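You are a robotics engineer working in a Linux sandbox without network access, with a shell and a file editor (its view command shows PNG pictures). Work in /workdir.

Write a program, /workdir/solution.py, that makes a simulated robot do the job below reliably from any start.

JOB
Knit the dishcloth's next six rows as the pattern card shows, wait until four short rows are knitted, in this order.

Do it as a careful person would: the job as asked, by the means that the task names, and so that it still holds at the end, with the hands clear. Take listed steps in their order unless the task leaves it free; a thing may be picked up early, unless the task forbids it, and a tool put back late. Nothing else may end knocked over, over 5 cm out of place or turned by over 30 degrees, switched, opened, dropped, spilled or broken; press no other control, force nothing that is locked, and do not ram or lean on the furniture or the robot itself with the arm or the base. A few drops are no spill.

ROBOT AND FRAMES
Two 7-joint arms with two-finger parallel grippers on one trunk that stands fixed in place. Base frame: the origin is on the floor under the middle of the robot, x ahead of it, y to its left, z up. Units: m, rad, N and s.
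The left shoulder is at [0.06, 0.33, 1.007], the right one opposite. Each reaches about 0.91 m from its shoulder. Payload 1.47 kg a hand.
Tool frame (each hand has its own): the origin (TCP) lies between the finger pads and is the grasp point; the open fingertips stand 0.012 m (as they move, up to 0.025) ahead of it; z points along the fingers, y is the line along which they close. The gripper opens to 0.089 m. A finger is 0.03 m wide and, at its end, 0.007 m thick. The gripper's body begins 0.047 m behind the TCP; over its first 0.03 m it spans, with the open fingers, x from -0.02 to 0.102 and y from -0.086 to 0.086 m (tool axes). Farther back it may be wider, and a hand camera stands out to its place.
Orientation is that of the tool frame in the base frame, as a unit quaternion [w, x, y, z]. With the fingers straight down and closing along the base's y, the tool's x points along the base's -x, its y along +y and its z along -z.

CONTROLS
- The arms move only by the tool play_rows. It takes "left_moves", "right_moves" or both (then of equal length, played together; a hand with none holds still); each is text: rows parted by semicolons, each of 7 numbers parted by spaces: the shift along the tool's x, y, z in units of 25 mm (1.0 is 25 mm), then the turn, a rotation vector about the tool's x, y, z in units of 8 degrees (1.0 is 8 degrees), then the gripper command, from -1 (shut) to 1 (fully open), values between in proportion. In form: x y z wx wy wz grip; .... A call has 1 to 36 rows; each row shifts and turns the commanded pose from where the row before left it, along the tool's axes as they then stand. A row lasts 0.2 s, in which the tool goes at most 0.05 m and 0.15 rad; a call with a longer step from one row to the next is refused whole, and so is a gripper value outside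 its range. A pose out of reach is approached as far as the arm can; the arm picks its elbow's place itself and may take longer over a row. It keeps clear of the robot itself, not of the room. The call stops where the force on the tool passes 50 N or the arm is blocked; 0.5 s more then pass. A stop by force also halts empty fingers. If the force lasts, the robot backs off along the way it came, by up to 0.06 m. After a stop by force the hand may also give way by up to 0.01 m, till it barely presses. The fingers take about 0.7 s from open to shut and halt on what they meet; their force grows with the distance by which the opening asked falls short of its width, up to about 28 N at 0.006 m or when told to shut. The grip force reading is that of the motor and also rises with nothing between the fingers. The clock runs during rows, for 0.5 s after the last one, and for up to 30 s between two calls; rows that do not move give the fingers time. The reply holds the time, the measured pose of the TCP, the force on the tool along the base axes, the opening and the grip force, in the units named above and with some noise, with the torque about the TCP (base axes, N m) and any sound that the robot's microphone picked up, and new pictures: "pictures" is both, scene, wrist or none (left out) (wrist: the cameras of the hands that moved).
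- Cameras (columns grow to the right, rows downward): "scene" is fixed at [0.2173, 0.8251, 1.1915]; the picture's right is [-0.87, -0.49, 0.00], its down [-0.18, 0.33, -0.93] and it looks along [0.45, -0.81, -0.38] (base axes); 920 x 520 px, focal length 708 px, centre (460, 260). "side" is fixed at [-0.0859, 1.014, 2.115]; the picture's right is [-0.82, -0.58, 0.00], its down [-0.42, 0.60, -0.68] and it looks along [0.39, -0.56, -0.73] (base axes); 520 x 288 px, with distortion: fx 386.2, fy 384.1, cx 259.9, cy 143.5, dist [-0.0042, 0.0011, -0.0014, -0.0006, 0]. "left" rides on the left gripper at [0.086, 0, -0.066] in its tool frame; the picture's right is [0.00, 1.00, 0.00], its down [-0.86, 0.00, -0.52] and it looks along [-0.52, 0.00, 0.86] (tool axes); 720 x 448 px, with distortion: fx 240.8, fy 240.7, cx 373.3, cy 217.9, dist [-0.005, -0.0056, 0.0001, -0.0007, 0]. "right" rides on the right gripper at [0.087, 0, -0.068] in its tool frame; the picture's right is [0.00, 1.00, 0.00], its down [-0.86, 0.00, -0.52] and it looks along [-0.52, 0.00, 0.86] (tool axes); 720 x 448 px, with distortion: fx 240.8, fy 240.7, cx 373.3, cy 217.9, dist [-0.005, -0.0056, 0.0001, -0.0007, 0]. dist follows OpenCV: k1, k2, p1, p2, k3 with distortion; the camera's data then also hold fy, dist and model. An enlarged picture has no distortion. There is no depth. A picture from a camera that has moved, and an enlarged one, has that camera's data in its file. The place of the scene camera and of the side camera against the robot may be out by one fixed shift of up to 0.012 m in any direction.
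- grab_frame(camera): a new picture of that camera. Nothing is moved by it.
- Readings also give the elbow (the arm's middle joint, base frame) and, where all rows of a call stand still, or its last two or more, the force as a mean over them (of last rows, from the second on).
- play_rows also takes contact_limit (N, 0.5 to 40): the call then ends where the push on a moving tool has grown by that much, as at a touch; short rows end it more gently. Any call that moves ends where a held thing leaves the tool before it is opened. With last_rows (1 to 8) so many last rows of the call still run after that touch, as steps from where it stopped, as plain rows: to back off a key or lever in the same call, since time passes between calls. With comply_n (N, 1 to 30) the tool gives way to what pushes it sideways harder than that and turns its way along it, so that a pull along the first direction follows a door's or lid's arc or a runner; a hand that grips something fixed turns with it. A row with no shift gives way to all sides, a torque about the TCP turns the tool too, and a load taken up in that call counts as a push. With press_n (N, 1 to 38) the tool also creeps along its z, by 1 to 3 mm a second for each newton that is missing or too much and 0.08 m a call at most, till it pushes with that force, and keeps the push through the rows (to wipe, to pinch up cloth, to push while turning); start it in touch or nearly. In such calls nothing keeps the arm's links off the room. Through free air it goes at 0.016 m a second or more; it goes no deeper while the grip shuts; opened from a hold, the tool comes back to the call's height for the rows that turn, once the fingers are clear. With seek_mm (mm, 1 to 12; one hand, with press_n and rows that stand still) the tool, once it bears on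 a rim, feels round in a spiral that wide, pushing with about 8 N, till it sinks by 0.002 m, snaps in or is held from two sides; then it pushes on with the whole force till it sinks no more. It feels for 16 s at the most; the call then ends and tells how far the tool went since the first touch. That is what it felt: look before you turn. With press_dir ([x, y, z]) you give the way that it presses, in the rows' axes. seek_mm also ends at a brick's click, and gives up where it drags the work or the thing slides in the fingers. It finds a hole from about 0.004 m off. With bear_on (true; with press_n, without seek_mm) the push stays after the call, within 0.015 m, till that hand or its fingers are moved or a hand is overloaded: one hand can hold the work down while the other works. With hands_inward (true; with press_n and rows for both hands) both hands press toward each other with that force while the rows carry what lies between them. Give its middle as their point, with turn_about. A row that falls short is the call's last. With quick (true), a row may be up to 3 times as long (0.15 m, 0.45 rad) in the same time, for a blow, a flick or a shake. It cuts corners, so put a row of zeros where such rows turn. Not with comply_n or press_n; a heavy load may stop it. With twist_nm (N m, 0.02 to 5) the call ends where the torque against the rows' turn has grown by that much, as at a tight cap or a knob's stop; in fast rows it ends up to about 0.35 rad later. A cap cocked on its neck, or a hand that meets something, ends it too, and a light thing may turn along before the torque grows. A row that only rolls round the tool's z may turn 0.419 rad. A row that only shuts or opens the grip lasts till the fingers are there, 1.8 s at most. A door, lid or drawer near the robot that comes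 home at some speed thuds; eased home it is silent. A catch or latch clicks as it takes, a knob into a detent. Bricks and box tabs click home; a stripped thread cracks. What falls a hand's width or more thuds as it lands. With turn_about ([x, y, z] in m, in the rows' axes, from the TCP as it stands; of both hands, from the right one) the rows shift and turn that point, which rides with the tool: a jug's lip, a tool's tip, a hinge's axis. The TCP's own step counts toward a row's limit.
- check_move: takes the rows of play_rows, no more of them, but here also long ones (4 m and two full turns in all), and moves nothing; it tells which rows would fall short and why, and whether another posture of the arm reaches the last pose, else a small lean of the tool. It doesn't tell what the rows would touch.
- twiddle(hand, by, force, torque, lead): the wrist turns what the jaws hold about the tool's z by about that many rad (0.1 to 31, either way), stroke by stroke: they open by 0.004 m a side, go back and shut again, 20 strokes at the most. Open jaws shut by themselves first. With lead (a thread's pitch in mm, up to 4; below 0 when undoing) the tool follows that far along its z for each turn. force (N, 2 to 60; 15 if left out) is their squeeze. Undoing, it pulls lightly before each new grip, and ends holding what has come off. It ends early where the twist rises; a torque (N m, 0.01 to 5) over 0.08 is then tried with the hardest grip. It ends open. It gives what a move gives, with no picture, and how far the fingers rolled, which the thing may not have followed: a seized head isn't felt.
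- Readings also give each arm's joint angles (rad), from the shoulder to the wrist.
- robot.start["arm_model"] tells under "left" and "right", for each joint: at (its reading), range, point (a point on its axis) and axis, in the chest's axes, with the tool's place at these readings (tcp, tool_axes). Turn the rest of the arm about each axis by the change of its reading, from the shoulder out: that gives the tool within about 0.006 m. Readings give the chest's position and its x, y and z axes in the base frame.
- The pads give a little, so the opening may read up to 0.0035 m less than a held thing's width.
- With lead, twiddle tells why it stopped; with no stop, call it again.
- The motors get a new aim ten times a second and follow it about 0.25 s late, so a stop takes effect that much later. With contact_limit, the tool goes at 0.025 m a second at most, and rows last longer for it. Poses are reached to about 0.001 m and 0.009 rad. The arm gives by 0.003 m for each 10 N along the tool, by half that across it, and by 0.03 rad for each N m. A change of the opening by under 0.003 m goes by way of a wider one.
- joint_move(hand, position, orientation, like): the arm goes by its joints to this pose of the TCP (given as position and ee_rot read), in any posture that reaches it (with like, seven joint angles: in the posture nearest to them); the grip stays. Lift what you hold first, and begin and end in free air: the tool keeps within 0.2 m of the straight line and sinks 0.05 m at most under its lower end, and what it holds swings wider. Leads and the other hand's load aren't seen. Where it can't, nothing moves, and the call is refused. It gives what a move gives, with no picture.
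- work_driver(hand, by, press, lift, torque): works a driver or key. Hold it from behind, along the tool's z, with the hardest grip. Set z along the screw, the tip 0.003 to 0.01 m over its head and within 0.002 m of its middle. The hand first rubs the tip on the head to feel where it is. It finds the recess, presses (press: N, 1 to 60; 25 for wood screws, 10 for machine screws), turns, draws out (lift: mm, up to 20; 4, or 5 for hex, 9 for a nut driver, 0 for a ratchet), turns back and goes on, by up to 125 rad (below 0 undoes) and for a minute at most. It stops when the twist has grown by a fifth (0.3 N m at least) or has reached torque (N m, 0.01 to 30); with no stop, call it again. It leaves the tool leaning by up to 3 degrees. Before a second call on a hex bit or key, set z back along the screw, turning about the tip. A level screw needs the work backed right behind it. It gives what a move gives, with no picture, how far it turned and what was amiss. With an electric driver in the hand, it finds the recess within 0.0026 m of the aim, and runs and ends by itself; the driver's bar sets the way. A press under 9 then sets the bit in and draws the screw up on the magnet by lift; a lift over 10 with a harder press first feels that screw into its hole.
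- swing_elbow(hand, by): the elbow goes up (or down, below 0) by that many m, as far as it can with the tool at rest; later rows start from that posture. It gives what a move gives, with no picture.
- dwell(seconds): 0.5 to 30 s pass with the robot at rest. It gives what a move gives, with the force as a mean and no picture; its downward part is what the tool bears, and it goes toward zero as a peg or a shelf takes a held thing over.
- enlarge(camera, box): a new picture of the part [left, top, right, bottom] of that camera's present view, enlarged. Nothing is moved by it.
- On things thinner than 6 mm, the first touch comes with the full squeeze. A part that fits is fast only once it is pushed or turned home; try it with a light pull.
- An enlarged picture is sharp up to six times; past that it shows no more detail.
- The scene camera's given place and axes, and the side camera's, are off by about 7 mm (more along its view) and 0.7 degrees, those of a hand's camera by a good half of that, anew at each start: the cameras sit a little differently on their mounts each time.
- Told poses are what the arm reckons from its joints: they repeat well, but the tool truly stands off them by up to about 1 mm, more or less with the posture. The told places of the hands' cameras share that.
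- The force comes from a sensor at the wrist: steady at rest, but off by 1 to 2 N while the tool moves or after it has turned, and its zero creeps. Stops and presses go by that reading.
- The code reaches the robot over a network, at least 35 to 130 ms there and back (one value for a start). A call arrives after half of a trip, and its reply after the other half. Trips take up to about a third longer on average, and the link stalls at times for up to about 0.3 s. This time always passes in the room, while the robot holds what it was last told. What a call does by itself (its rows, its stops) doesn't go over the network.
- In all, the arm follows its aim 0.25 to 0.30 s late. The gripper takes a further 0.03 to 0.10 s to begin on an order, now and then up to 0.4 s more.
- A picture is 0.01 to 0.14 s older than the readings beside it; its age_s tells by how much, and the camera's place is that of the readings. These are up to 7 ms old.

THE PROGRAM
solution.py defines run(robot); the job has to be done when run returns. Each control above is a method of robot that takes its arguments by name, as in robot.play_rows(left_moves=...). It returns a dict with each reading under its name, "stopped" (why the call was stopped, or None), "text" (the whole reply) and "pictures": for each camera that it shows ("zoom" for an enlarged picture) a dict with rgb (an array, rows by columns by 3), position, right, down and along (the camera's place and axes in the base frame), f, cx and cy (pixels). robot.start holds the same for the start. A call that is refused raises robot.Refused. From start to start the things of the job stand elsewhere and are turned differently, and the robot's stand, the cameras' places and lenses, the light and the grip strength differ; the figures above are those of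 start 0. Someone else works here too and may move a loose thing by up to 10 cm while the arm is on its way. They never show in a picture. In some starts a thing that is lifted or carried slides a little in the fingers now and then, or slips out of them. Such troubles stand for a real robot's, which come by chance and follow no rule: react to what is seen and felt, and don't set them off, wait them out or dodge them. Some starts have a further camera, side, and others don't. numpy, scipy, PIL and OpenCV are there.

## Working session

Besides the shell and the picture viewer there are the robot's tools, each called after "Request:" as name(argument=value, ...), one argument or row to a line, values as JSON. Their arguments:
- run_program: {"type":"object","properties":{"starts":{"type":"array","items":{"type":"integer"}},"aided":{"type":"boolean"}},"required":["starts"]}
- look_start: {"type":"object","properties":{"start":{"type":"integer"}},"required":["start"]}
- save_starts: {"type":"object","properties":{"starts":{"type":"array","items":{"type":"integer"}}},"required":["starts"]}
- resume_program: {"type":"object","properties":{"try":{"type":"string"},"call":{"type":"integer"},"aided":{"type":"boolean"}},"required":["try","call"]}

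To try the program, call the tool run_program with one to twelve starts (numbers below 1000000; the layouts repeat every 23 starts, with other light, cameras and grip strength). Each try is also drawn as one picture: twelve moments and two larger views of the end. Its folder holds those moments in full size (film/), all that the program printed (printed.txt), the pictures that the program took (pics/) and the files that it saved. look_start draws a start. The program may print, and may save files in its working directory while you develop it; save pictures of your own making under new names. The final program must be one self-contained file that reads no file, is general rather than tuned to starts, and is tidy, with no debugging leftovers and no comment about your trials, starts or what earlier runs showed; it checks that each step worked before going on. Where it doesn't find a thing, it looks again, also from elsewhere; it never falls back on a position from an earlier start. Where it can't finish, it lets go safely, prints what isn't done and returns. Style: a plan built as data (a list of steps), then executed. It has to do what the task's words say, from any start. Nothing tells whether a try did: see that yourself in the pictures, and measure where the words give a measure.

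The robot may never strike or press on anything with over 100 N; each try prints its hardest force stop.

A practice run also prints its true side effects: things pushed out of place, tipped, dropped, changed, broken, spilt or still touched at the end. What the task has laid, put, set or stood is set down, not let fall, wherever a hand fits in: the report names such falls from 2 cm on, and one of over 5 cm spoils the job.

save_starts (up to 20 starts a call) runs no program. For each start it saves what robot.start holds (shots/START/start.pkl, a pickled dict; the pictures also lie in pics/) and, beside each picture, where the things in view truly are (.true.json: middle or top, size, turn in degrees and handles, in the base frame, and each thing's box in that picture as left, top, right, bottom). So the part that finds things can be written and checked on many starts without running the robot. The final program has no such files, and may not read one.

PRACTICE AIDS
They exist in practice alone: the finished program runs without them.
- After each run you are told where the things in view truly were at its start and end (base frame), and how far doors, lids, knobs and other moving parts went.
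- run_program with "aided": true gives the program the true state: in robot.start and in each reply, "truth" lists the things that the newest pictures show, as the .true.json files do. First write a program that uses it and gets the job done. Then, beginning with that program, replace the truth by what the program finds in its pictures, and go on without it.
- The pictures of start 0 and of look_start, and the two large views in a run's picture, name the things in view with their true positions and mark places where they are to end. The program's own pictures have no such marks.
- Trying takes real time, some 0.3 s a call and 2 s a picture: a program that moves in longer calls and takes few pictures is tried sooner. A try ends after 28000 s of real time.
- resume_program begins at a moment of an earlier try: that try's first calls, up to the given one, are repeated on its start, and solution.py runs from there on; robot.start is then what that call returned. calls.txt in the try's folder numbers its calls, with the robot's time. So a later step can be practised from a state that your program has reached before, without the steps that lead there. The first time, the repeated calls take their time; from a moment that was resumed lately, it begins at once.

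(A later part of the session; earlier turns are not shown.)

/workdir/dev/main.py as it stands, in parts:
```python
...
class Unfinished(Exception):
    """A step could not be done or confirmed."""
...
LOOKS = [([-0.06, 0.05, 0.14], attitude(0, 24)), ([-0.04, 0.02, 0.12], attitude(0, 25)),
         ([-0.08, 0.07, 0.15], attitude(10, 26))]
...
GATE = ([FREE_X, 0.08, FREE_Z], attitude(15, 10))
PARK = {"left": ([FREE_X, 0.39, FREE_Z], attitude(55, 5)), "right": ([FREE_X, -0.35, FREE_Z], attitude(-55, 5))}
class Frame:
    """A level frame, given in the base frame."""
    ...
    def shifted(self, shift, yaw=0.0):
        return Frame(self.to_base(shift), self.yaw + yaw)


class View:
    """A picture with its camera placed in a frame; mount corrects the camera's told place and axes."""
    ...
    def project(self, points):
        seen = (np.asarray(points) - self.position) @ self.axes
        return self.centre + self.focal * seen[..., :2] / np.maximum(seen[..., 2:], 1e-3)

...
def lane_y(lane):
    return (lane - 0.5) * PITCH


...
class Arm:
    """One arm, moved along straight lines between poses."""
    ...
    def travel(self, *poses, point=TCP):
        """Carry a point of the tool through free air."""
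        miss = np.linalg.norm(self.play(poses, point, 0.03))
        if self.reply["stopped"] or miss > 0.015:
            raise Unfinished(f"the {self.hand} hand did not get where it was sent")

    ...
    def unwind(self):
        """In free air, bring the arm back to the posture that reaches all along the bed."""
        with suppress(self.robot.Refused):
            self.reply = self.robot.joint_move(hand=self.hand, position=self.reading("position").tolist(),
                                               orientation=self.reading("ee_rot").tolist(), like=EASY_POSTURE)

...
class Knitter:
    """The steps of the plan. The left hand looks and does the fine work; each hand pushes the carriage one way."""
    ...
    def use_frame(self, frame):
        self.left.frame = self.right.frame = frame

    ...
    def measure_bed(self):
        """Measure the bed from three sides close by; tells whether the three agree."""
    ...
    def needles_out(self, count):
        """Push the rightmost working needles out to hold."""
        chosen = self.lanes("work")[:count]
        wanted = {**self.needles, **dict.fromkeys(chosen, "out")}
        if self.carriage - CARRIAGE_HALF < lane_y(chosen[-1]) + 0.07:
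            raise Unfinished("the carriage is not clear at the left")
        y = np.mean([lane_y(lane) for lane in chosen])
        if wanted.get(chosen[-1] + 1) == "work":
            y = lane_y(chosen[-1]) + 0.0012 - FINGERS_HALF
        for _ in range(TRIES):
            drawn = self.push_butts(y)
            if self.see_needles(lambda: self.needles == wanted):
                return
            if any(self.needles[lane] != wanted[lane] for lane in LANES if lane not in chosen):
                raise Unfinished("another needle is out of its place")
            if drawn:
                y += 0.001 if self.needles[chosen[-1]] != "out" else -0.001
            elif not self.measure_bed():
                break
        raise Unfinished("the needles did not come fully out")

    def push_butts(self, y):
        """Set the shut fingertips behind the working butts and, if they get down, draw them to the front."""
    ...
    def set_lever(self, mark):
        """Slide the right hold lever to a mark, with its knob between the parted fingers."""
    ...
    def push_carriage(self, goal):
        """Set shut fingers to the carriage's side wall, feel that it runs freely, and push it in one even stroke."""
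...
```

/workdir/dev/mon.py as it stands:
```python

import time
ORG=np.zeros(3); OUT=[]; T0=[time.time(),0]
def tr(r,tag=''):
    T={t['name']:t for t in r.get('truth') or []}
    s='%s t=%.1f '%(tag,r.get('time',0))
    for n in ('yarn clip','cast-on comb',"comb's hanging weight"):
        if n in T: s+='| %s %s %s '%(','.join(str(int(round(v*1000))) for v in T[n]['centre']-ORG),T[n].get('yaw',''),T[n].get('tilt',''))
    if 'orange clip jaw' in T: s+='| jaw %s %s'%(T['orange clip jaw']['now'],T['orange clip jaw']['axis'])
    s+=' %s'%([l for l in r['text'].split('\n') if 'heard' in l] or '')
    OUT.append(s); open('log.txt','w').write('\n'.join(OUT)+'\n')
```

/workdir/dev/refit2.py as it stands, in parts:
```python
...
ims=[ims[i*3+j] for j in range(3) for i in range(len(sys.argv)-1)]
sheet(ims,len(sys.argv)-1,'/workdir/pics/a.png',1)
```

```bash
cd /workdir && tail -22 runs/033_start22/log.txt | cut -c1-200; python - <<'E'
s=open('dev/main.py').read()
s=s.replace('''            drawn = self.push_butts(y)
''','''            drawn = self.push_butts(y)
            if not drawn and not self.measure_bed():
                raise Unfinished("the needle bed is not to be seen")
''').replace('''            elif not self.measure_bed():
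                break
''','')
open('dev/main.py','w').write(s)
E
cat dev/main.py dev/hooks.py > solution.py && cat >> solution.py <<'E'
_no=Knitter.needles_out
SH=[[0.008,0,-0.004],[-0.006,0,0.0],[0.004,0,-0.008]]
def no(s,count):
    s.bed=s.bed.shifted(SH.pop(0)); s.use_frame(s.bed); _no(s,count=count)
Knitter.needles_out=no
E
```

```text
   l t=21.6 go   [-60.  50. 140.] miss [-0.2  0.7 -0.9] F [-0.1 -0.1 -0.3] q [ 1.   0.2 -0.5  2.  -0.2  0.6 -2.4] ez 1.28  
match_caps view 3 (array([-2.7, -6.3, -2. ]), np.float64(0.11), 20)
adjust view 3 (array([622.4,   0.4, 803.3]), np.float64(-0.28), array([ 4.8, -0.7, -7.4,  0.1,  6.7, -0.1]), np.float64(0.25))
   l t=23.2 go   [-60.  50. 140.] miss [ 0.5 -0.3  0.3] F [-0.2 -0.2 -0.2] q [ 1.   0.2 -0.5  2.1 -0.3  0.6 -2.4] ez 1.29  
read_needles view 4 eeeeeeooooooooooooooweeeee
read_carriage view 5 276.5
   real 47 s
STEP needles_out {'count': 1}
   l t=25.6 go   [30.  94.2 30. ] miss [-0.6  0.  -0.9] F [-0.3  0.  -0.1] q [ 0.8  0.5 -0.4  1.9 -0.   0.3 -2.6] ez 1.24  
   l t=28.5 feel [55.3 94.2  8. ] miss [-0.5 -0.1  0.4] F [ 0.2 -0.2 -0.3] q [ 0.7  0.6 -0.4  1.8 -0.   0.3 -2.7] ez 1.22  
   l t=30.4 feel [55.3 94.2 -5.5] miss [-0.4 -0.7  4.1] F [ 0.1 -0.7  0.6] q [ 0.7  0.6 -0.3  1.8 -0.   0.3 -2.7] ez 1.21 stopped in row 7 (left hand): the force on the tool changed  
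   l t=32.5 go   [ 0.  94.2 50. ] miss [0.1 0.6 0.6] F [ 0.5 -0.1  0.1] q [ 0.8  0.4 -0.4  2.  -0.1  0.3 -2.6] ez 1.26  
   l t=34.4 go   [-60.  50. 140.] miss [ 0.2  0.7 -0.1] F [0.4 0.5 0.6] q [ 1.   0.2 -0.4  2.  -0.2  0.6 -2.4] ez 1.28  
read_needles view 6 eeeeeeeeeeeeeeoeooooweeeee
   l t=36.0 go   [-40.  20. 120.] miss [ 0.  -0.6 -0.2] F [ 0.2 -0.2 -0.2] q [ 1.   0.3 -0.5  1.9 -0.2  0.5 -2.4] ez 1.27  
read_needles view 7 eeeeeeoooooooooeooooweeeee
   l t=37.8 go   [-80.  70. 150.] miss [0.6 0.3 0.1] F [ 0.4 -0.1 -0.1] q [ 1.1  0.1 -0.5  2.1 -0.3  0.6 -2.2] ez 1.30  
read_needles view 8 eeeeeeeeeeeeeeeeooooweeeee
STEP clear_hands {}
   l t=42.0 go   [-150.  390.  140.] miss [-0.4  0.  -0.3] F [ 0.4 -0.6  0. ] q [ 0.9 -0.3 -1.   2.3 -0.3  0.9 -2.1] ez 1.29  
   r t=43.7 go   [-150. -350.  140.] miss [ 0.1 -0.3 -0.1] F [-0.3  0.8  0.4] q [ 1.3 -0.6 -1.2  2.3 -0.7  1.1 -1.7] ez 1.26  
   real 10 s
```

Request:
run_program(
  starts=[22],
  aided=true,
)

```text
start 22: the program ran to its end; ended at 373 s after 195 calls; force stops 0; side effects: none; picture: runs/034_start22/film.png
truly, at the start (base frame, m): knitting machine middle [0.625, 0.0, 0.736], turned -90.0 degrees; stitch dial middle [0.601, 0.276, 0.834], turned to 120.0 degrees (shut 0.0, open 240.0); carriage handle middle [0.637, 0.276, 0.861], turned to 0.0 degrees (shut 0.0, open 80.0); carriage middle [0.594, 0.276, 0.813], slid to -0.276 (shut -0.44, open 0.44); fourteenth left needle middle [0.586, 0.088, 0.795], slid to 0.0695 (shut 0.0, open 0.07); thirteenth left needle middle [0.586, 0.081, 0.795], slid to 0.0695 (shut 0.0, open 0.07); twelfth left needle middle [0.586, 0.075, 0.795], slid to 0.0695 (shut 0.0, open 0.07); right hold lever middle [0.637, 0.197, 0.805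], slid to 0.0 (shut 0.0, open 0.013); eleventh left needle middle [0.586, 0.068, 0.795], slid to 0.0695 (shut 0.0, open 0.07); tenth left needle middle [0.586, 0.062, 0.795], slid to 0.0695 (shut 0.0, open 0.07); ninth left needle middle [0.586, 0.055, 0.795], slid to 0.0695 (shut 0.0, open 0.07); eighth left needle middle [0.586, 0.049, 0.795], slid to 0.0695 (shut 0.0, open 0.07); right slip lever middle [0.663, 0.177, 0.816], slid to 0.0 (shut 0.0, open 0.013); seventh left needle middle [0.586, 0.042, 0.795], slid to 0.0695 (shut 0.0, open 0.07); sixth left needle middle [0.586, 0.036, 0.795], slid to 0.0695 (shut 0.0, open 0.07); fifth left needle middle [0.586, 0.029, 0.795], slid to 0.0695 (shut 0.0, open 0.07)
truly, at the end (base frame, m): knitting machine middle [0.625, 0.0, 0.736], turned -90.0 degrees; stitch dial middle [0.601, 0.279, 0.834], turned to 120.0 degrees (shut 0.0, open 240.0); carriage middle [0.594, 0.279, 0.813], slid to -0.2791 (shut -0.44, open 0.44); carriage handle middle [0.637, 0.279, 0.861], turned to 0.0 degrees (shut 0.0, open 80.0); left hold lever middle [0.637, 0.358, 0.805], slid to 0.0 (shut 0.0, open 0.013); left slip lever middle [0.663, 0.378, 0.816], slid to 0.0 (shut 0.0, open 0.013); sixty-first left needle middle [0.656, 0.393, 0.795], slid to 0.0 (shut 0.0, open 0.07); sixtieth left needle middle [0.656, 0.387, 0.795], slid to 0.0 (shut 0.0, open 0.07); sixty-second left needle middle [0.656, 0.4, 0.795], slid to 0.0 (shut 0.0, open 0.07); fifty-ninth left needle middle [0.656, 0.38, 0.795], slid to 0.0 (shut 0.0, open 0.07); sixty-third left needle middle [0.656, 0.406, 0.795], slid to 0.0 (shut 0.0, open 0.07); sixty-fourth left needle middle [0.656, 0.413, 0.795], slid to 0.0 (shut 0.0, open 0.07); sixty-fifth left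 needle middle [0.656, 0.419, 0.795], slid to 0.0 (shut 0.0, open 0.07); sixty-sixth left needle middle [0.656, 0.426, 0.795], slid to 0.0 (shut 0.0, open 0.07); fifty-fourth right needle middle [0.655, -0.348, 0.795], slid to 0.0 (shut 0.0, open 0.07); fifty-fifth right needle middle [0.655, -0.354, 0.795], slid to 0.0 (shut 0.0, open 0.07)
truly, parts that move: stitch dial turns from 0 (shut) to 240 (open) degrees: 120 at the start, 120 to 120 on the way, 120 at the end; carriage handle turns from 0 (shut) to 80 (open) degrees: 0 at the start, 0 to 0 on the way, 0 at the end; carriage slides from -440 (shut) to 440 (open) mm: -276 at the start, -279.6 to 228.1 on the way, -279.1 at the end; fourteenth left needle slides from 0 (shut) to 70 (open) mm: 69.5 at the start, 22.3 to 69.5 on the way, 22.3 at the end; thirteenth left needle slides from 0 (shut) to 70 (open) mm: 69.5 at the start, 22.3 to 69.5 on the way, 22.3 at the end; twelfth left needle slides from 0 (shut) to 70 (open) mm: 69.5 at the start, 22.3 to 69.5 on the way, 22.4 at the end; right hold lever slides from 0 (shut) to 13 (open) mm: 0 at the start, 0 to 13 on the way, -0 at the end; eleventh left needle slides from 0 (shut) to 70 (open) mm: 69.5 at the start, 22.3 to 69.5 on the way, 22.4 at the end
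Rows 30 to 35 are knitted.
```

```bash
cd /workdir && cp dev/main.py solution.py; grep -E "STEP|adjust|read_needles|read_counter|match_caps|feel.*-5.5\]" runs/034_start22/log.txt | cut -c1-150
```

```text
STEP find_machine {}
match_caps view 0 (array([ 2.8,  4.1, -3. ]), np.float64(-0.12), 23)
match_caps view 1 (array([ 0.5,  3.7, -1. ]), np.float64(0.55), 20)
match_caps view 2 (array([2.5, 3.6, 3. ]), np.float64(-0.9), 20)
match_caps view 3 (array([-2.9, -6.6, -2. ]), np.float64(0.22), 20)
adjust view 3 (array([621.7,   0.3, 803.5]), np.float64(-0.3), array([ 5. , -1.2, -7.9, -1.9,  5.8,  0. ]), np.float64(0.25))
read_needles view 4 eeeeeeooooooooooooooweeeee
STEP needles_out {'count': 1}
   l t=30.4 feel [55.3 94.2 -5.5] miss [ 0.1 -0.   4.3] F [ 0.  -0.5  0.4] q [ 0.7  0.6 -0.4  1.8 -0.   0.3 -2.7] ez 1.21 stopped in row 7 (left hand)
match_caps view 6 (array([-8. ,  0.1,  4. ]), np.float64(0.13), 20)
match_caps view 7 (array([ 0.2, -0. ,  0. ]), np.float64(-0.19), 20)
match_caps view 8 (array([-0.5,  0.1,  0. ]), np.float64(-0.08), 20)
adjust view 8 (array([621.5,   0.4, 804. ]), np.float64(-0.31), array([ 5.2, -1. , -8.4, -2.2,  5.6, -0.3]), np.float64(0.22))
read_needles view 9 eeeeeeooooooooooooooweeeee
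read_needles view 10 eeeeeeooooooooooooooweeeee
read_needles view 11 eeeeeeooooooooooooooweeeee
   l t=51.7 feel [55.3 94.2 -5.5] miss [0.5 0.2 0.1] F [ 0.   0.  -0.3] q [ 0.7  0.6 -0.4  1.9  0.   0.3 -2.7] ez 1.22  
   l t=54.9 feel [ 2.5 94.2 -5.5] miss [1.8 0.5 2.2] F [2.9 0.3 1.5] q [ 0.9  0.5 -0.5  2.1 -0.1  0.2 -2.6] ez 1.24  
read_needles view 12 eeeeeeoooooooooooooooeeeee
STEP set_lever {'mark': 'II'}
STEP knit {'way': 'across', 'row': 30}
read_needles view 15 eeeeeewwwwwwwwwwwwwwweeeee
read_counter view 16 30
STEP knit {'way': 'back', 'row': 31}
read_needles view 18 eeeeeewwwwwwwwwwwwwwweeeee
read_counter view 19 31
STEP set_lever {'mark': 'I'}
STEP needles_out {'count': 2}
   l t=175.3 feel [55.3  4.5 -5.5] miss [ 0.7 -0.7  3.5] F [ 0.  -0.3  1. ] q [ 0.7  0.7 -0.3  1.7 -0.2  0.4 -2.4] ez 1.20 stopped in row 9 (left hand
match_caps view 21 (array([ 5.9, -0.3,  0. ]), np.float64(-0.22), 20)
match_caps view 22 (array([0.2, 0.3, 0. ]), np.float64(0.16), 20)
match_caps view 23 (array([-0.1, -0.1,  0. ]), np.float64(0.11), 20)
adjust view 23 (array([622. ,   0.7, 803.2]), np.float64(-0.44), array([ 5.2, -1.4, -7.4, -2.2,  6.1,  1.5]), np.float64(0.2))
read_needles view 24 eeeeeewwwwwwwwwwwwwwweeeee
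read_needles view 25 eeeeeewwwwwwwwwwwwwwweeeee
read_needles view 26 eeeeeewwwwwwwwwwwwwwweeeee
   l t=197.1 feel [55.3  4.5 -5.5] miss [ 0.3 -0.1 -0.6] F [ 0.1 -0.5 -0.3] q [ 0.7  0.7 -0.3  1.6 -0.2  0.4 -2.4] ez 1.20  
   l t=200.4 feel [ 2.5  4.5 -5.5] miss [2.4 0.5 1.4] F [ 4.1 -0.3  0.8] q [ 0.8  0.6 -0.3  1.8 -0.3  0.3 -2.3] ez 1.22  
read_needles view 27 eeeeeeoowwwwwwwwwwwwweeeee
STEP knit {'way': 'across', 'row': 32}
read_needles view 29 eeeeeeoowwwwwwwwwwwwweeeee
read_counter view 30 32
STEP knit {'way': 'back', 'row': 33}
read_needles view 32 eeeeeeoowwwwwwwwwwwwweeeee
read_counter view 33 33
STEP needles_out {'count': 2}
   l t=272.8 feel [55.3 17.4 -5.5] miss [ 0.9 -0.8  4.7] F [0.3 0.  0.3] q [ 0.7  0.7 -0.3  1.6 -0.2  0.4 -2.4] ez 1.20 stopped in row 8 (left hand): 
match_caps view 34 (array([-4. ,  0.2,  8. ]), np.float64(-0.05), 20)
match_caps view 35 (array([-0.4, -0.2,  0. ]), np.float64(0.02), 20)
match_caps view 36 (array([0.6, 0.4, 0. ]), np.float64(-0.22), 20)
adjust view 36 (array([621.8,   0.4, 803.5]), np.float64(-0.4), array([ 4.7, -1. , -7.7, -1.2,  6.4,  1.2]), np.float64(0.22))
read_needles view 37 eeeeeeoowwwwwwwwwwwwweeeee
read_needles view 38 eeeeeeoowwwwwwwwwwwwweeeee
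read_needles view 39 eeeeeeoowwwwwwwwwwwwweeeee
   l t=294.4 feel [55.3 17.4 -5.5] miss [0.2 0.1 0.8] F [ 0.2 -0.2  0.3] q [ 0.7  0.7 -0.3  1.7 -0.2  0.4 -2.4] ez 1.20  
   l t=297.7 feel [ 2.5 17.4 -5.5] miss [2.7 0.4 1.2] F [ 4.1 -0.2  1.9] q [ 0.8  0.6 -0.3  1.9 -0.3  0.3 -2.3] ez 1.23  
read_needles view 40 eeeeeeoooowwwwwwwwwwweeeee
STEP knit {'way': 'across', 'row': 34}
read_needles view 42 eeeeeeoooowwwwwwwwwwweeeee
read_counter view 43 34
STEP knit {'way': 'back', 'row': 35}
read_needles view 45 eeeeeeoooowwwwwwwwwwweeeee
read_counter view 46 35
STEP clear_hands {}
```

```bash
cd /workdir && grep -il thud runs/*/log.txt runs/*/printed.txt; for f in $(grep -il thud runs/*/log.txt); do echo $f; grep -i -B1 -m1 thud $f | cut -c1-120; done; grep -h CLIP runs/030_*/log.txt runs/028_*/log.txt; cat runs/029_start115/log.txt | cut -c1-170; ls runs/029_start115/pics/*zoom.png; ls dev
```

```text
runs/014_start24/log.txt
runs/019_start24/log.txt
runs/028_start100/log.txt
runs/030_start145/log.txt
runs/005_start3/printed.txt
runs/014_start24/log.txt
   l t=71.0 feel [-94.  388.5  14. ] miss [-0.1  0.1  0.6] F [-0.2  0.1 -0.2] q [ 0.3 -0.  -0.5  2.5  0.6  0.5 -2.9] ez 
   l t=93.1 feel [ -94. -138.   14.] miss [-1.5  1.   0.6] F [1.6 3.3 1.2] q [ 1.   0.4 -0.2  2.   0.1  0.3 -1.3] ez 1.2
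runs/019_start24/log.txt
zoom t=0.0 | 506,20,720 -90.0 22 | 509,3,696 -173.0 88 | 508,15,668 -90.0 0 | 518,5,705   | jaw 17.1 [-0.03, 1.0, 0.04] 
 202 t=83.2 | 501,20,720 -88.0 23 | 498,16,669 -98.0 5 | 506,11,701    F [0.1, 2.8, 1.4] ['heard: thud']
runs/028_start100/log.txt
   l t=65.7 feel [-94. 389.  14.] miss [-0.  -0.2  0.8] F [-0.2  0.3 -0.1] q [ 0.1  0.2 -0.2  2.2  0.7  0.6 -2.7] ez 1.2
   l t=87.8 feel [ -94. -138.   14.] miss [ 0.7  0.1 -0.2] F [0.3 2.8 2.3] q [ 1.   0.8 -0.2  1.5  0.3  0.6 -1.5] ez 1.1
runs/030_start145/log.txt
   l t=29.7 feel [55.3 94.2 -5.5] miss [ 0.3  0.6 -0.5] F [0.2 0.1 0.3] q [ 0.2  0.5  0.   1.9 -0.6  0.3 -2.3] ez 1.23  
   l t=33.0 feel [ 2.5 94.2 -5.5] miss [1.3 0.8 1.8] F [3.3 0.3 1.3] q [ 0.3  0.4 -0.   2.1 -0.7  0.2 -2.2] ez 1.25  ['h
CLIP [-65.3   3.2 695. ] -146.0 77 16.2
CLIP [-64.7   4.4 695. ] -146.0 77 16.2
CLIP [-65.1   3.  695. ] -148.0 77 16.3
CLIP [-64.3   3.2 695. ] -146.0 77 16.2
CLIP [-65.8   3.7 695. ] -147.0 77 16.2
CLIP [-65.8   4.  695. ] -147.0 77 16.2
CLIP [-66.6   4.2 695. ] -147.0 77 16.2
CLIP [-64.2   4.5 695. ] -147.0 77 16.3
CLIP [-65.1   4.3 695. ] -147.0 77 16.3
CLIP [-66.    3.9 695. ] -147.0 77 16.4
CLIP [-64.7   4.4 695. ] -147.0 77 16.2
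before t=52.6  
pass real 21 None [0.2302] t=61.0  
after t=67.7  
before t=75.0  
pass real 18 None [-0.2767] t=83.3  
after t=89.9  
LOOK0 t=0.0 | -65,4,695 -156.0 81 | -69,20,720 -90.0 22 | -67,15,668 -90.0 0 | jaw 16.9 [-0.07, 0.98, 0.16] 
before t=105.3  
pass real 18 None [0.2299] t=113.7  
after t=120.2  
before t=126.5  
pass real 18 None [-0.2764] t=134.8  
after t=141.4  
LOOK1 t=0.0 | -65,4,695 -151.0 78 | -69,20,720 -90.0 22 | -67,15,668 -90.0 1 | jaw 16.6 [-0.1, 0.97, 0.2] 
runs/029_start115/pics/049_zoom.png
runs/029_start115/pics/076_zoom.png
runs/029_start115/pics/081_zoom.png
c1.py
e1.py
e2.py
e3.py
e4.py
e5.py
e6.py
e7.py
e8.py
fit1.py
fit2.py
fit3.py
fitruns.txt
geo.py
hooks.py
hooks2.py
kin.py
lib.py
main.py
main_v1.py
main_v2.py
mon.py
mont.py
r3.npy
refit.py
refit2.py
refit3.py
stress.py
t1.py
t2.py
t3.py
t4.py
t5.py
t6.py
t_car.py
t_car2.py
t_car3.py
t_car4.py
vw.py
x1.py
x10.py
x11.py
x12.py
x13.py
x2.py
x3.py
x4.py
x5.py
x6.py
x7.py
x8.py
x9.py
```

```bash
cd /workdir && python - <<'E'
import cv2,glob,numpy as np
ims=[]
for f in sorted(glob.glob('runs/031_start12/film/*.png')):
    im=cv2.imread(f); h,w=im.shape[:2]
    c=im[int(h*.48):int(h*.78),int(w*.47):int(w*.67)]; c=cv2.resize(c,(300,254),interpolation=cv2.INTER_CUBIC); cv2.putText(c,f.split('/')[-1],(2,14),0,.5,(255,255,255)); ims.append(c)
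cv2.imwrite('pics/a.png',np.vstack([np.hstack(ims[i:i+4]) for i in (0,4,8)]))
E
```

```text
(no output)
```

View /workdir/pics/a.png

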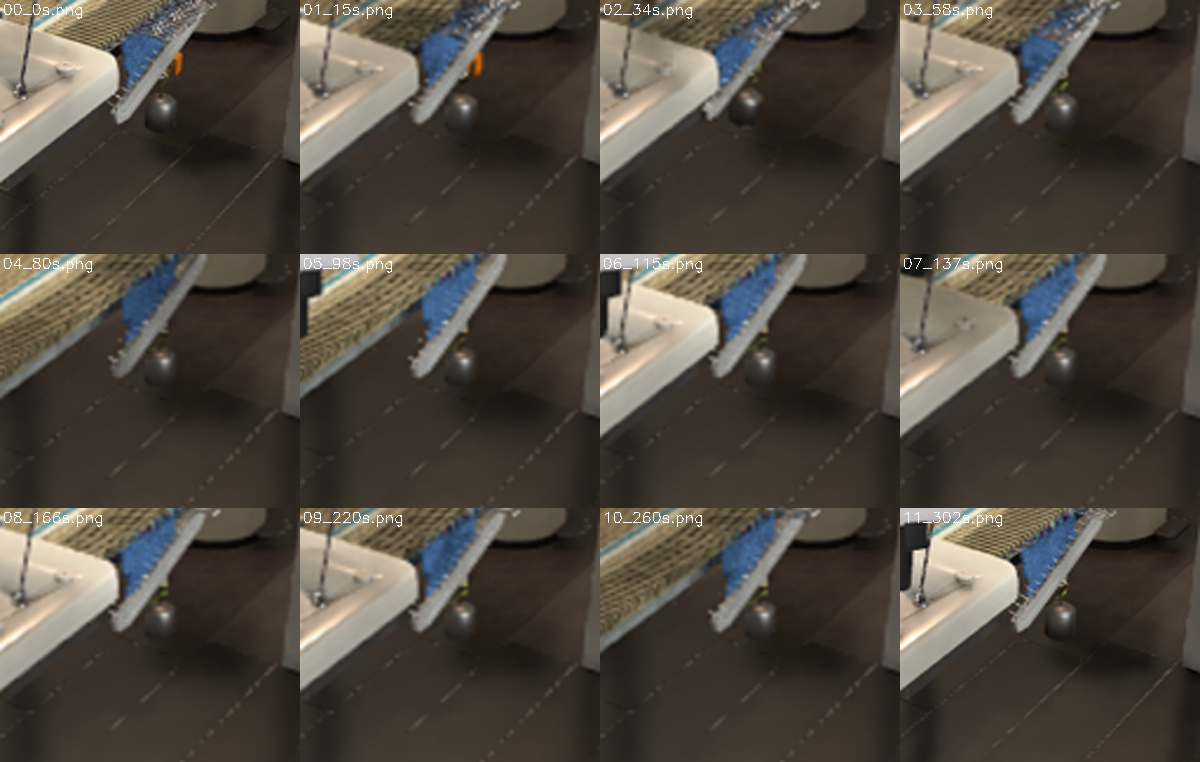

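```bash
cd /workdir && for f in 10 11 12; do echo "--- x$f"; cut -c1-220 dev/x$f.py; done; for d in runs/023_* runs/024_start24 runs/025_start24 runs/026_* runs/027_*; do echo $d; cut -c1-130 $d/log.txt | head -14; done
```

```text
--- x10
def setup(robot):
    M=np.array([t for t in robot.start['truth'] if t['name']=='knitting machine'][0]['centre']); M[2]=0; ORG[:]=M
    k=Knitter(robot); k.bed=Frame(M+[-0.0025,0.0,0.8035],0); k.use_frame(k.bed); k.carriage=0.276
    k.find_carriage=lambda near:None
    d=Dev(robot); C=M+[-0.066,0.006,0.698]
    k.left.travel(GATE); k.left.unwind(); k.left.travel(LOOKS[0])
    d.path('right',[(M+[-0.215,-0.2,0.92],ori(0,30),-1),(M+[-0.17,-0.09,0.74],ori(30,50),-1),(M+[-0.115,-0.045,0.71],ori(30,50),-1)],hold=2,quiet=True)
    tr(d.zoom_at('right',C,0.04),'start')
    return k,M,d,C
def run(robot):
    k,M,d,C=setup(robot); arm=k.left; stance=attitude(0,28); y=lane_y(15)
    behind, front, low = ROWS["work"] + 0.008, ROWS["out"] + 0.0025, -0.0055
    arm.travel(([0.03, y, 0.03], stance), point=TOE)
    arm.feel([behind, y, 0.008], stance, TOE, 3, step=0.004)
    arm.feel([behind, y, low], stance, TOE, 3)
    for x in np.linspace(behind,front,6)[1:]:
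        t=time.time(); arm.feel([x,y,low],stance,TOE,5,step=0.00036); 
    x=front+0.007
    arm.travel(([x, y, low + 0.003], stance), ([x, y, 0.02], stance), ([0.0, y, 0.05], stance), point=TOE)
    k.set_lever('II')
    stance=attitude(65,15,-15); corner=TOE-[0,FINGERS_HALF,0]; y0=k.carriage+0.112
    arm.travel(GATE,PARK['left']); tr(arm.reply,'pushed'); arm.travel(([WALL_X,y0,0.12],stance),point=corner); arm.unwind(); arm.travel(([WALL_X,y0,WALL_Z],stance),point=corner)
    for y in (0.208,0.2,0.19,0.17,0.0):
        t=time.time(); arm.feel([WALL_X,y+CARRIAGE_HALF,WALL_Z],stance,corner,30,step=0.016); tr(arm.reply,'%.0f real %.1f'%(y*1000,time.time()-t))
    arm.travel(([WALL_X,0.12,WALL_Z],stance),([WALL_X,0.12,0.1],stance),point=corner); arm.travel(PARK['left'])
    tr(arm.reply,'passed')
--- x11
def run(robot):
    M=np.array([0.575,0,0]); ORG[:]=M
    robot.start['pictures']=dict(left=robot.grab_frame(camera='left')['pictures']['left'])
    arm=Arm(robot,'left'); arm.frame=Frame([0.572,0.0,0.8039],np.radians(-0.25))
    d=Dev(robot); C=M+[-0.066,0.006,0.698]
    d.path('right',[(M+[-0.215,-0.2,0.92],ori(0,30),-1),(M+[-0.17,-0.12,0.74],ori(30,50),-1),(M+[-0.115,-0.045,0.71],ori(55,45),-1)],hold=2)
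    tr(d.zoom_at('right',C,0.02),'start')
    arm.feel([0.0025,lane_y(15),-0.0055],attitude(0,28),TOE,5); tr(arm.reply,'pushed')
    tr(d.zoom_at('right',C,0.02),'zoom')
    for i in range(150):
        tr(robot.check_move(left_moves='0 0 0 0 0 0 -1'),'%d'%i)
    tr(robot.dwell(seconds=0.5))
    tr(d.zoom_at('right',C,0.02),'zoom')
--- x12
_play=Arm.play
def play(s,poses,point,step,**o):
    m=_play(s,poses,point,step,**o)
    if 'thud' in s.reply['text']: tr(s.reply,'THUD %s'%np.round(np.array(poses[-1][0])*1000))
    return m
Arm.play=play
def setup(robot):
    M=np.array([t for t in robot.start['truth'] if t['name']=='knitting machine'][0]['centre']); M[2]=0; ORG[:]=M
    k=Knitter(robot); k.bed=Frame(M+[-0.0025,0.0,0.8035],0); k.use_frame(k.bed); k.carriage=0.276
    k.find_carriage=lambda near:None
    k.right.travel(PARK['right']); k.left.travel(GATE); k.left.unwind(); k.left.travel(LOOKS[0])
    return k,M
def look(k,M,tag):
    d=Dev(k.robot); d.st.update(k.right.reply)
    d.path('right',[(M+[-0.215,-0.2,0.92],ori(0,30),-1),(M+[-0.155,-0.09,0.74],ori(30,50),-1)],hold=2,quiet=True)
    tr(d.zoom_at('right',M+[-0.066,0.006,0.698],0.05),tag)
def first_pass(k,end=-0.06):
    arm=k.left
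    stance=attitude(65,15,-15); corner=TOE-[0,FINGERS_HALF,0]; y0=k.carriage+0.112
    arm.travel(GATE,PARK['left']); arm.travel(([WALL_X,y0,0.12],stance),point=corner); arm.unwind(); arm.travel(([WALL_X,y0,WALL_Z],stance),point=corner)
    arm.feel([WALL_X,end+CARRIAGE_HALF,WALL_Z],stance,corner,30,step=0.016)
    arm.travel(([WALL_X,end+0.12,WALL_Z],stance),([WALL_X,end+0.12,0.1],stance),point=corner); arm.travel(PARK['left'])
def push(k,step):
    arm=k.left; stance=attitude(0,28); y=lane_y(15)
    behind, front, low = ROWS["work"] + 0.008, ROWS["out"] + 0.0025, -0.0055
    arm.travel(([0.03, y, 0.03], stance), point=TOE)
    arm.feel([behind, y, 0.008], stance, TOE, 3, step=0.004)
    arm.feel([behind, y, low], stance, TOE, 3)
    arm.feel([front,y,low],stance,TOE,5,step=step)
    x=front+0.007
    arm.travel(([x, y, low + 0.003], stance), ([x, y, 0.02], stance), ([0.0, y, 0.05], stance), point=TOE)
def run(robot):
    k,M=setup(robot); push(k,0.005); k.set_lever('II'); first_pass(k); look(k,M,'passed')
runs/023_start24
zoom t=0.0 | 509,3,696 -176.0 89 | 518,5,705   | jaw 17.1 [-0.03, 1.0, 0.02] 
208 t=79.7 | 509,3,696 -172.0 88 | 518,5,705   | jaw 17.1 [-0.03, 1.0, 0.04] 
195 t=80.5 | 516,20,695 -85.0 64 | 521,23,707   | jaw -0.0 [-0.67, 0.6, 0.44] 
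0 t=0.0 | 518,20,696 -84.0 66 | 522,24,708   | jaw -0.0 [-0.72, 0.57, 0.41] 
1 t=0.0 | 519,20,696 -84.0 67 | 523,24,708   | jaw -0.0 [-0.74, 0.54, 0.39] 
2 t=0.0 | 519,20,696 -84.0 67 | 523,24,708   | jaw -0.0 [-0.74, 0.54, 0.39] 
3 t=0.0 | 519,20,696 -83.0 67 | 523,24,708   | jaw -0.0 [-0.74, 0.55, 0.39] 
4 t=0.0 | 517,20,696 -82.0 66 | 522,24,708   | jaw -0.0 [-0.73, 0.55, 0.4] 
5 t=0.0 | 516,20,695 -81.0 65 | 521,24,707   | jaw -0.0 [-0.72, 0.56, 0.42] 
6 t=0.0 | 514,20,695 -80.0 64 | 519,23,707   | jaw -0.0 [-0.7, 0.57, 0.44] 
7 t=0.0 | 513,20,695 -79.0 63 | 518,23,707   | jaw -0.0 [-0.67, 0.58, 0.46] 
8 t=0.0 | 512,20,695 -79.0 62 | 517,23,707   | jaw -0.0 [-0.66, 0.59, 0.47] 
9 t=0.0 | 512,20,695 -79.0 62 | 517,23,707   | jaw -0.0 [-0.65, 0.6, 0.47] 
10 t=0.0 | 513,20,695 -79.0 62 | 518,23,707   | jaw -0.0 [-0.66, 0.59, 0.47] 
runs/024_start24
start t=0.0 | -69,-8,700 124.0 110 | -67,15,668 -91.0 0 | jaw 17.3 [-0.01, 0.94, -0.35] 
x 45 real 14.0 t=22.1 | -67,-1,697 163.0 97 | jaw 17.2 [-0.01, 0.99, -0.12] 
x 34 real 15.1 t=29.1 | -66,4,695 -165.0 84 | jaw 17.0 [-0.04, 0.99, 0.1] 
x 24 real 12.9 t=36.9 | -66,4,695 -156.0 80  
x 13 real 11.2 t=43.5  
x 2 real 10.6 t=50.9  
end t=0.0  
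runs/025_start24
start t=0.0 | -69,-8,700 124.0 110 | -67,15,668 -91.0 0 | jaw 17.3 [-0.01, 0.94, -0.35] 
pushed t=77.9 | -56,5,670 -167.0 58 | -67,15,668 -88.0 0 | jaw -0.0 [0.4, 0.75, 0.52] 
208 real 10.3 t=87.6 | -56,5,670 -167.0 58 | -67,15,668 -88.0 0 | jaw -0.0 [0.4, 0.75, 0.52] 
200 real 4.4 t=89.0 | -56,5,670 -167.0 59 | -67,15,668 -88.0 0 | jaw -0.0 [0.4, 0.75, 0.52] 
190 real 5.6 t=90.4 | -56,5,670 -167.0 59 | -67,15,668 -88.0 0 | jaw -0.0 [0.4, 0.75, 0.52] 
170 real 5.9 t=92.2 | -56,5,670 -167.0 59 | -67,15,668 -88.0 0 | jaw -0.0 [0.4, 0.76, 0.52] 
0 real 28.2 t=100.0 | -56,5,670 -167.0 59 | -67,15,668 -88.0 0 | jaw -0.0 [0.41, 0.75, 0.51] 
passed t=104.6 | -56,5,670 -167.0 59 | -67,15,668 -88.0 0 | jaw -0.0 [0.42, 0.75, 0.51] 
runs/026_start24
start t=0.0 | -69,-8,700 124.0 110 | -69,20,720 -91.0 22  
pushed t=38.4  
zoom t=0.0  
0 t=0.0  
1 t=0.0  
2 t=0.0  
3 t=0.0  
4 t=0.0  
5 t=0.0  
6 t=0.0  
7 t=0.0  
8 t=0.0  
9 t=0.0  
10 t=0.0  
runs/027_start69
passed t=0.0 | -66,4,695 -154.0 80 | -69,20,720 -90.0 22 | -67,15,668 -90.0 0 | jaw 16.8 [-0.07, 0.98, 0.18] 
runs/027_start70
passed t=0.0 | -66,4,695 -154.0 79 | -69,20,720 -90.0 22 | -67,15,668 -90.0 0 | jaw 16.8 [-0.07, 0.98, 0.18] 
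runs/027_start71
passed t=0.0 | -65,4,695 -154.0 80 | -69,20,720 -90.0 22 | -67,15,668 -90.0 1 | jaw 16.8 [-0.08, 0.98, 0.18] 
runs/027_start72
passed t=0.0 | -66,4,695 -154.0 79 | -69,20,720 -90.0 22 | -67,15,668 -90.0 0 | jaw 16.8 [-0.07, 0.98, 0.18] 
runs/027_start73
passed t=0.0 | -65,4,695 -154.0 80 | -69,20,720 -90.0 22 | -67,15,669 -90.0 1 | jaw 16.8 [-0.07, 0.98, 0.18] 
runs/027_start74
passed t=0.0 | -66,4,695 -154.0 79 | -69,20,720 -90.0 22 | -67,15,668 -90.0 0 | jaw 16.8 [-0.07, 0.98, 0.18] 
runs/027_start76
passed t=0.0 | -57,9,696 -150.0 77 | -69,20,720 -90.0 22 | -68,15,668 -90.0 1 | jaw 16.7 [-0.07, 0.97, 0.22] 
runs/027_start79
passed t=0.0 | -65,4,695 -154.0 79 | -69,20,720 -90.0 22 | -67,15,668 -90.0 1 | jaw 16.7 [-0.07, 0.98, 0.18] 
```

View /workdir/runs/031_start12/film/02_34s.png

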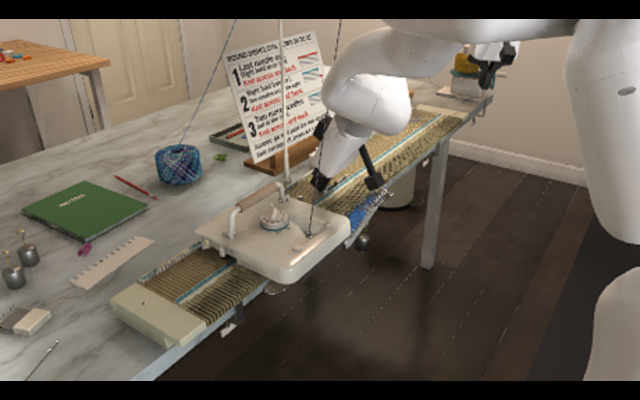

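View /workdir/runs/029_start115/pics/049_zoom.png

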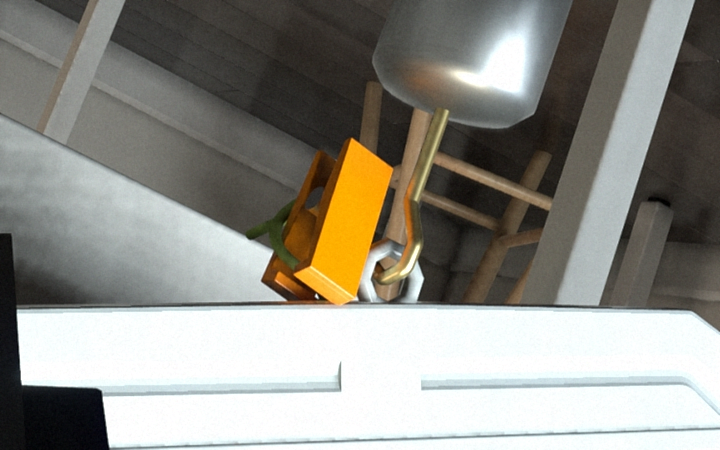

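```bash
cd /workdir && cat > dev/x14.py <<'E'
def clipzoom(k,M):
    v=View(k.robot.start['pictures']['scene'],Frame()); u=v.project(M+[-0.066,0.0,0.698])
    r=k.robot.enlarge(camera='scene',box=[int(u[0]-23),int(u[1]-13),int(u[0]+23),int(u[1]+13)]); tr(r,'zoom')
_play=Arm.play
ON=[0]
def play(s,poses,point,step,**o):
    m=_play(s,poses,point,step,**o)
    if ON[0]: tr(s.reply,'%s %s'%(s.hand[0],np.round(np.array(poses[-1][0])*1000)))
    return m
Arm.play=play
def setup(robot):
    M=np.array([t for t in robot.start['truth'] if t['name']=='knitting machine'][0]['centre']); M[2]=0; ORG[:]=M
    k=Knitter(robot); k.bed=Frame(M+[-0.0025,0.0,0.8035],0); k.use_frame(k.bed); k.carriage=0.276
    k.find_carriage=lambda near:None
    k.right.travel(PARK['right']); k.left.travel(GATE); k.left.unwind(); k.left.travel(LOOKS[0])
    clipzoom(k,M); ON[0]=1
    return k,M
def run(robot):
    k,M=setup(robot); k.push_butts(lane_y(15)); k.left.travel(LOOKS[0]); ON[0]=0; k.set_lever('II'); k.left.travel(LOOKS[0]); tr(k.left.reply,'lever')
    for g in (-0.23,0.278):
        k.push_carriage(g); k.carriage=g; tr(k.left.reply,'pass')
E
cat dev/main.py dev/mon.py dev/x14.py > solution.py
```

```text
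(no output)
```

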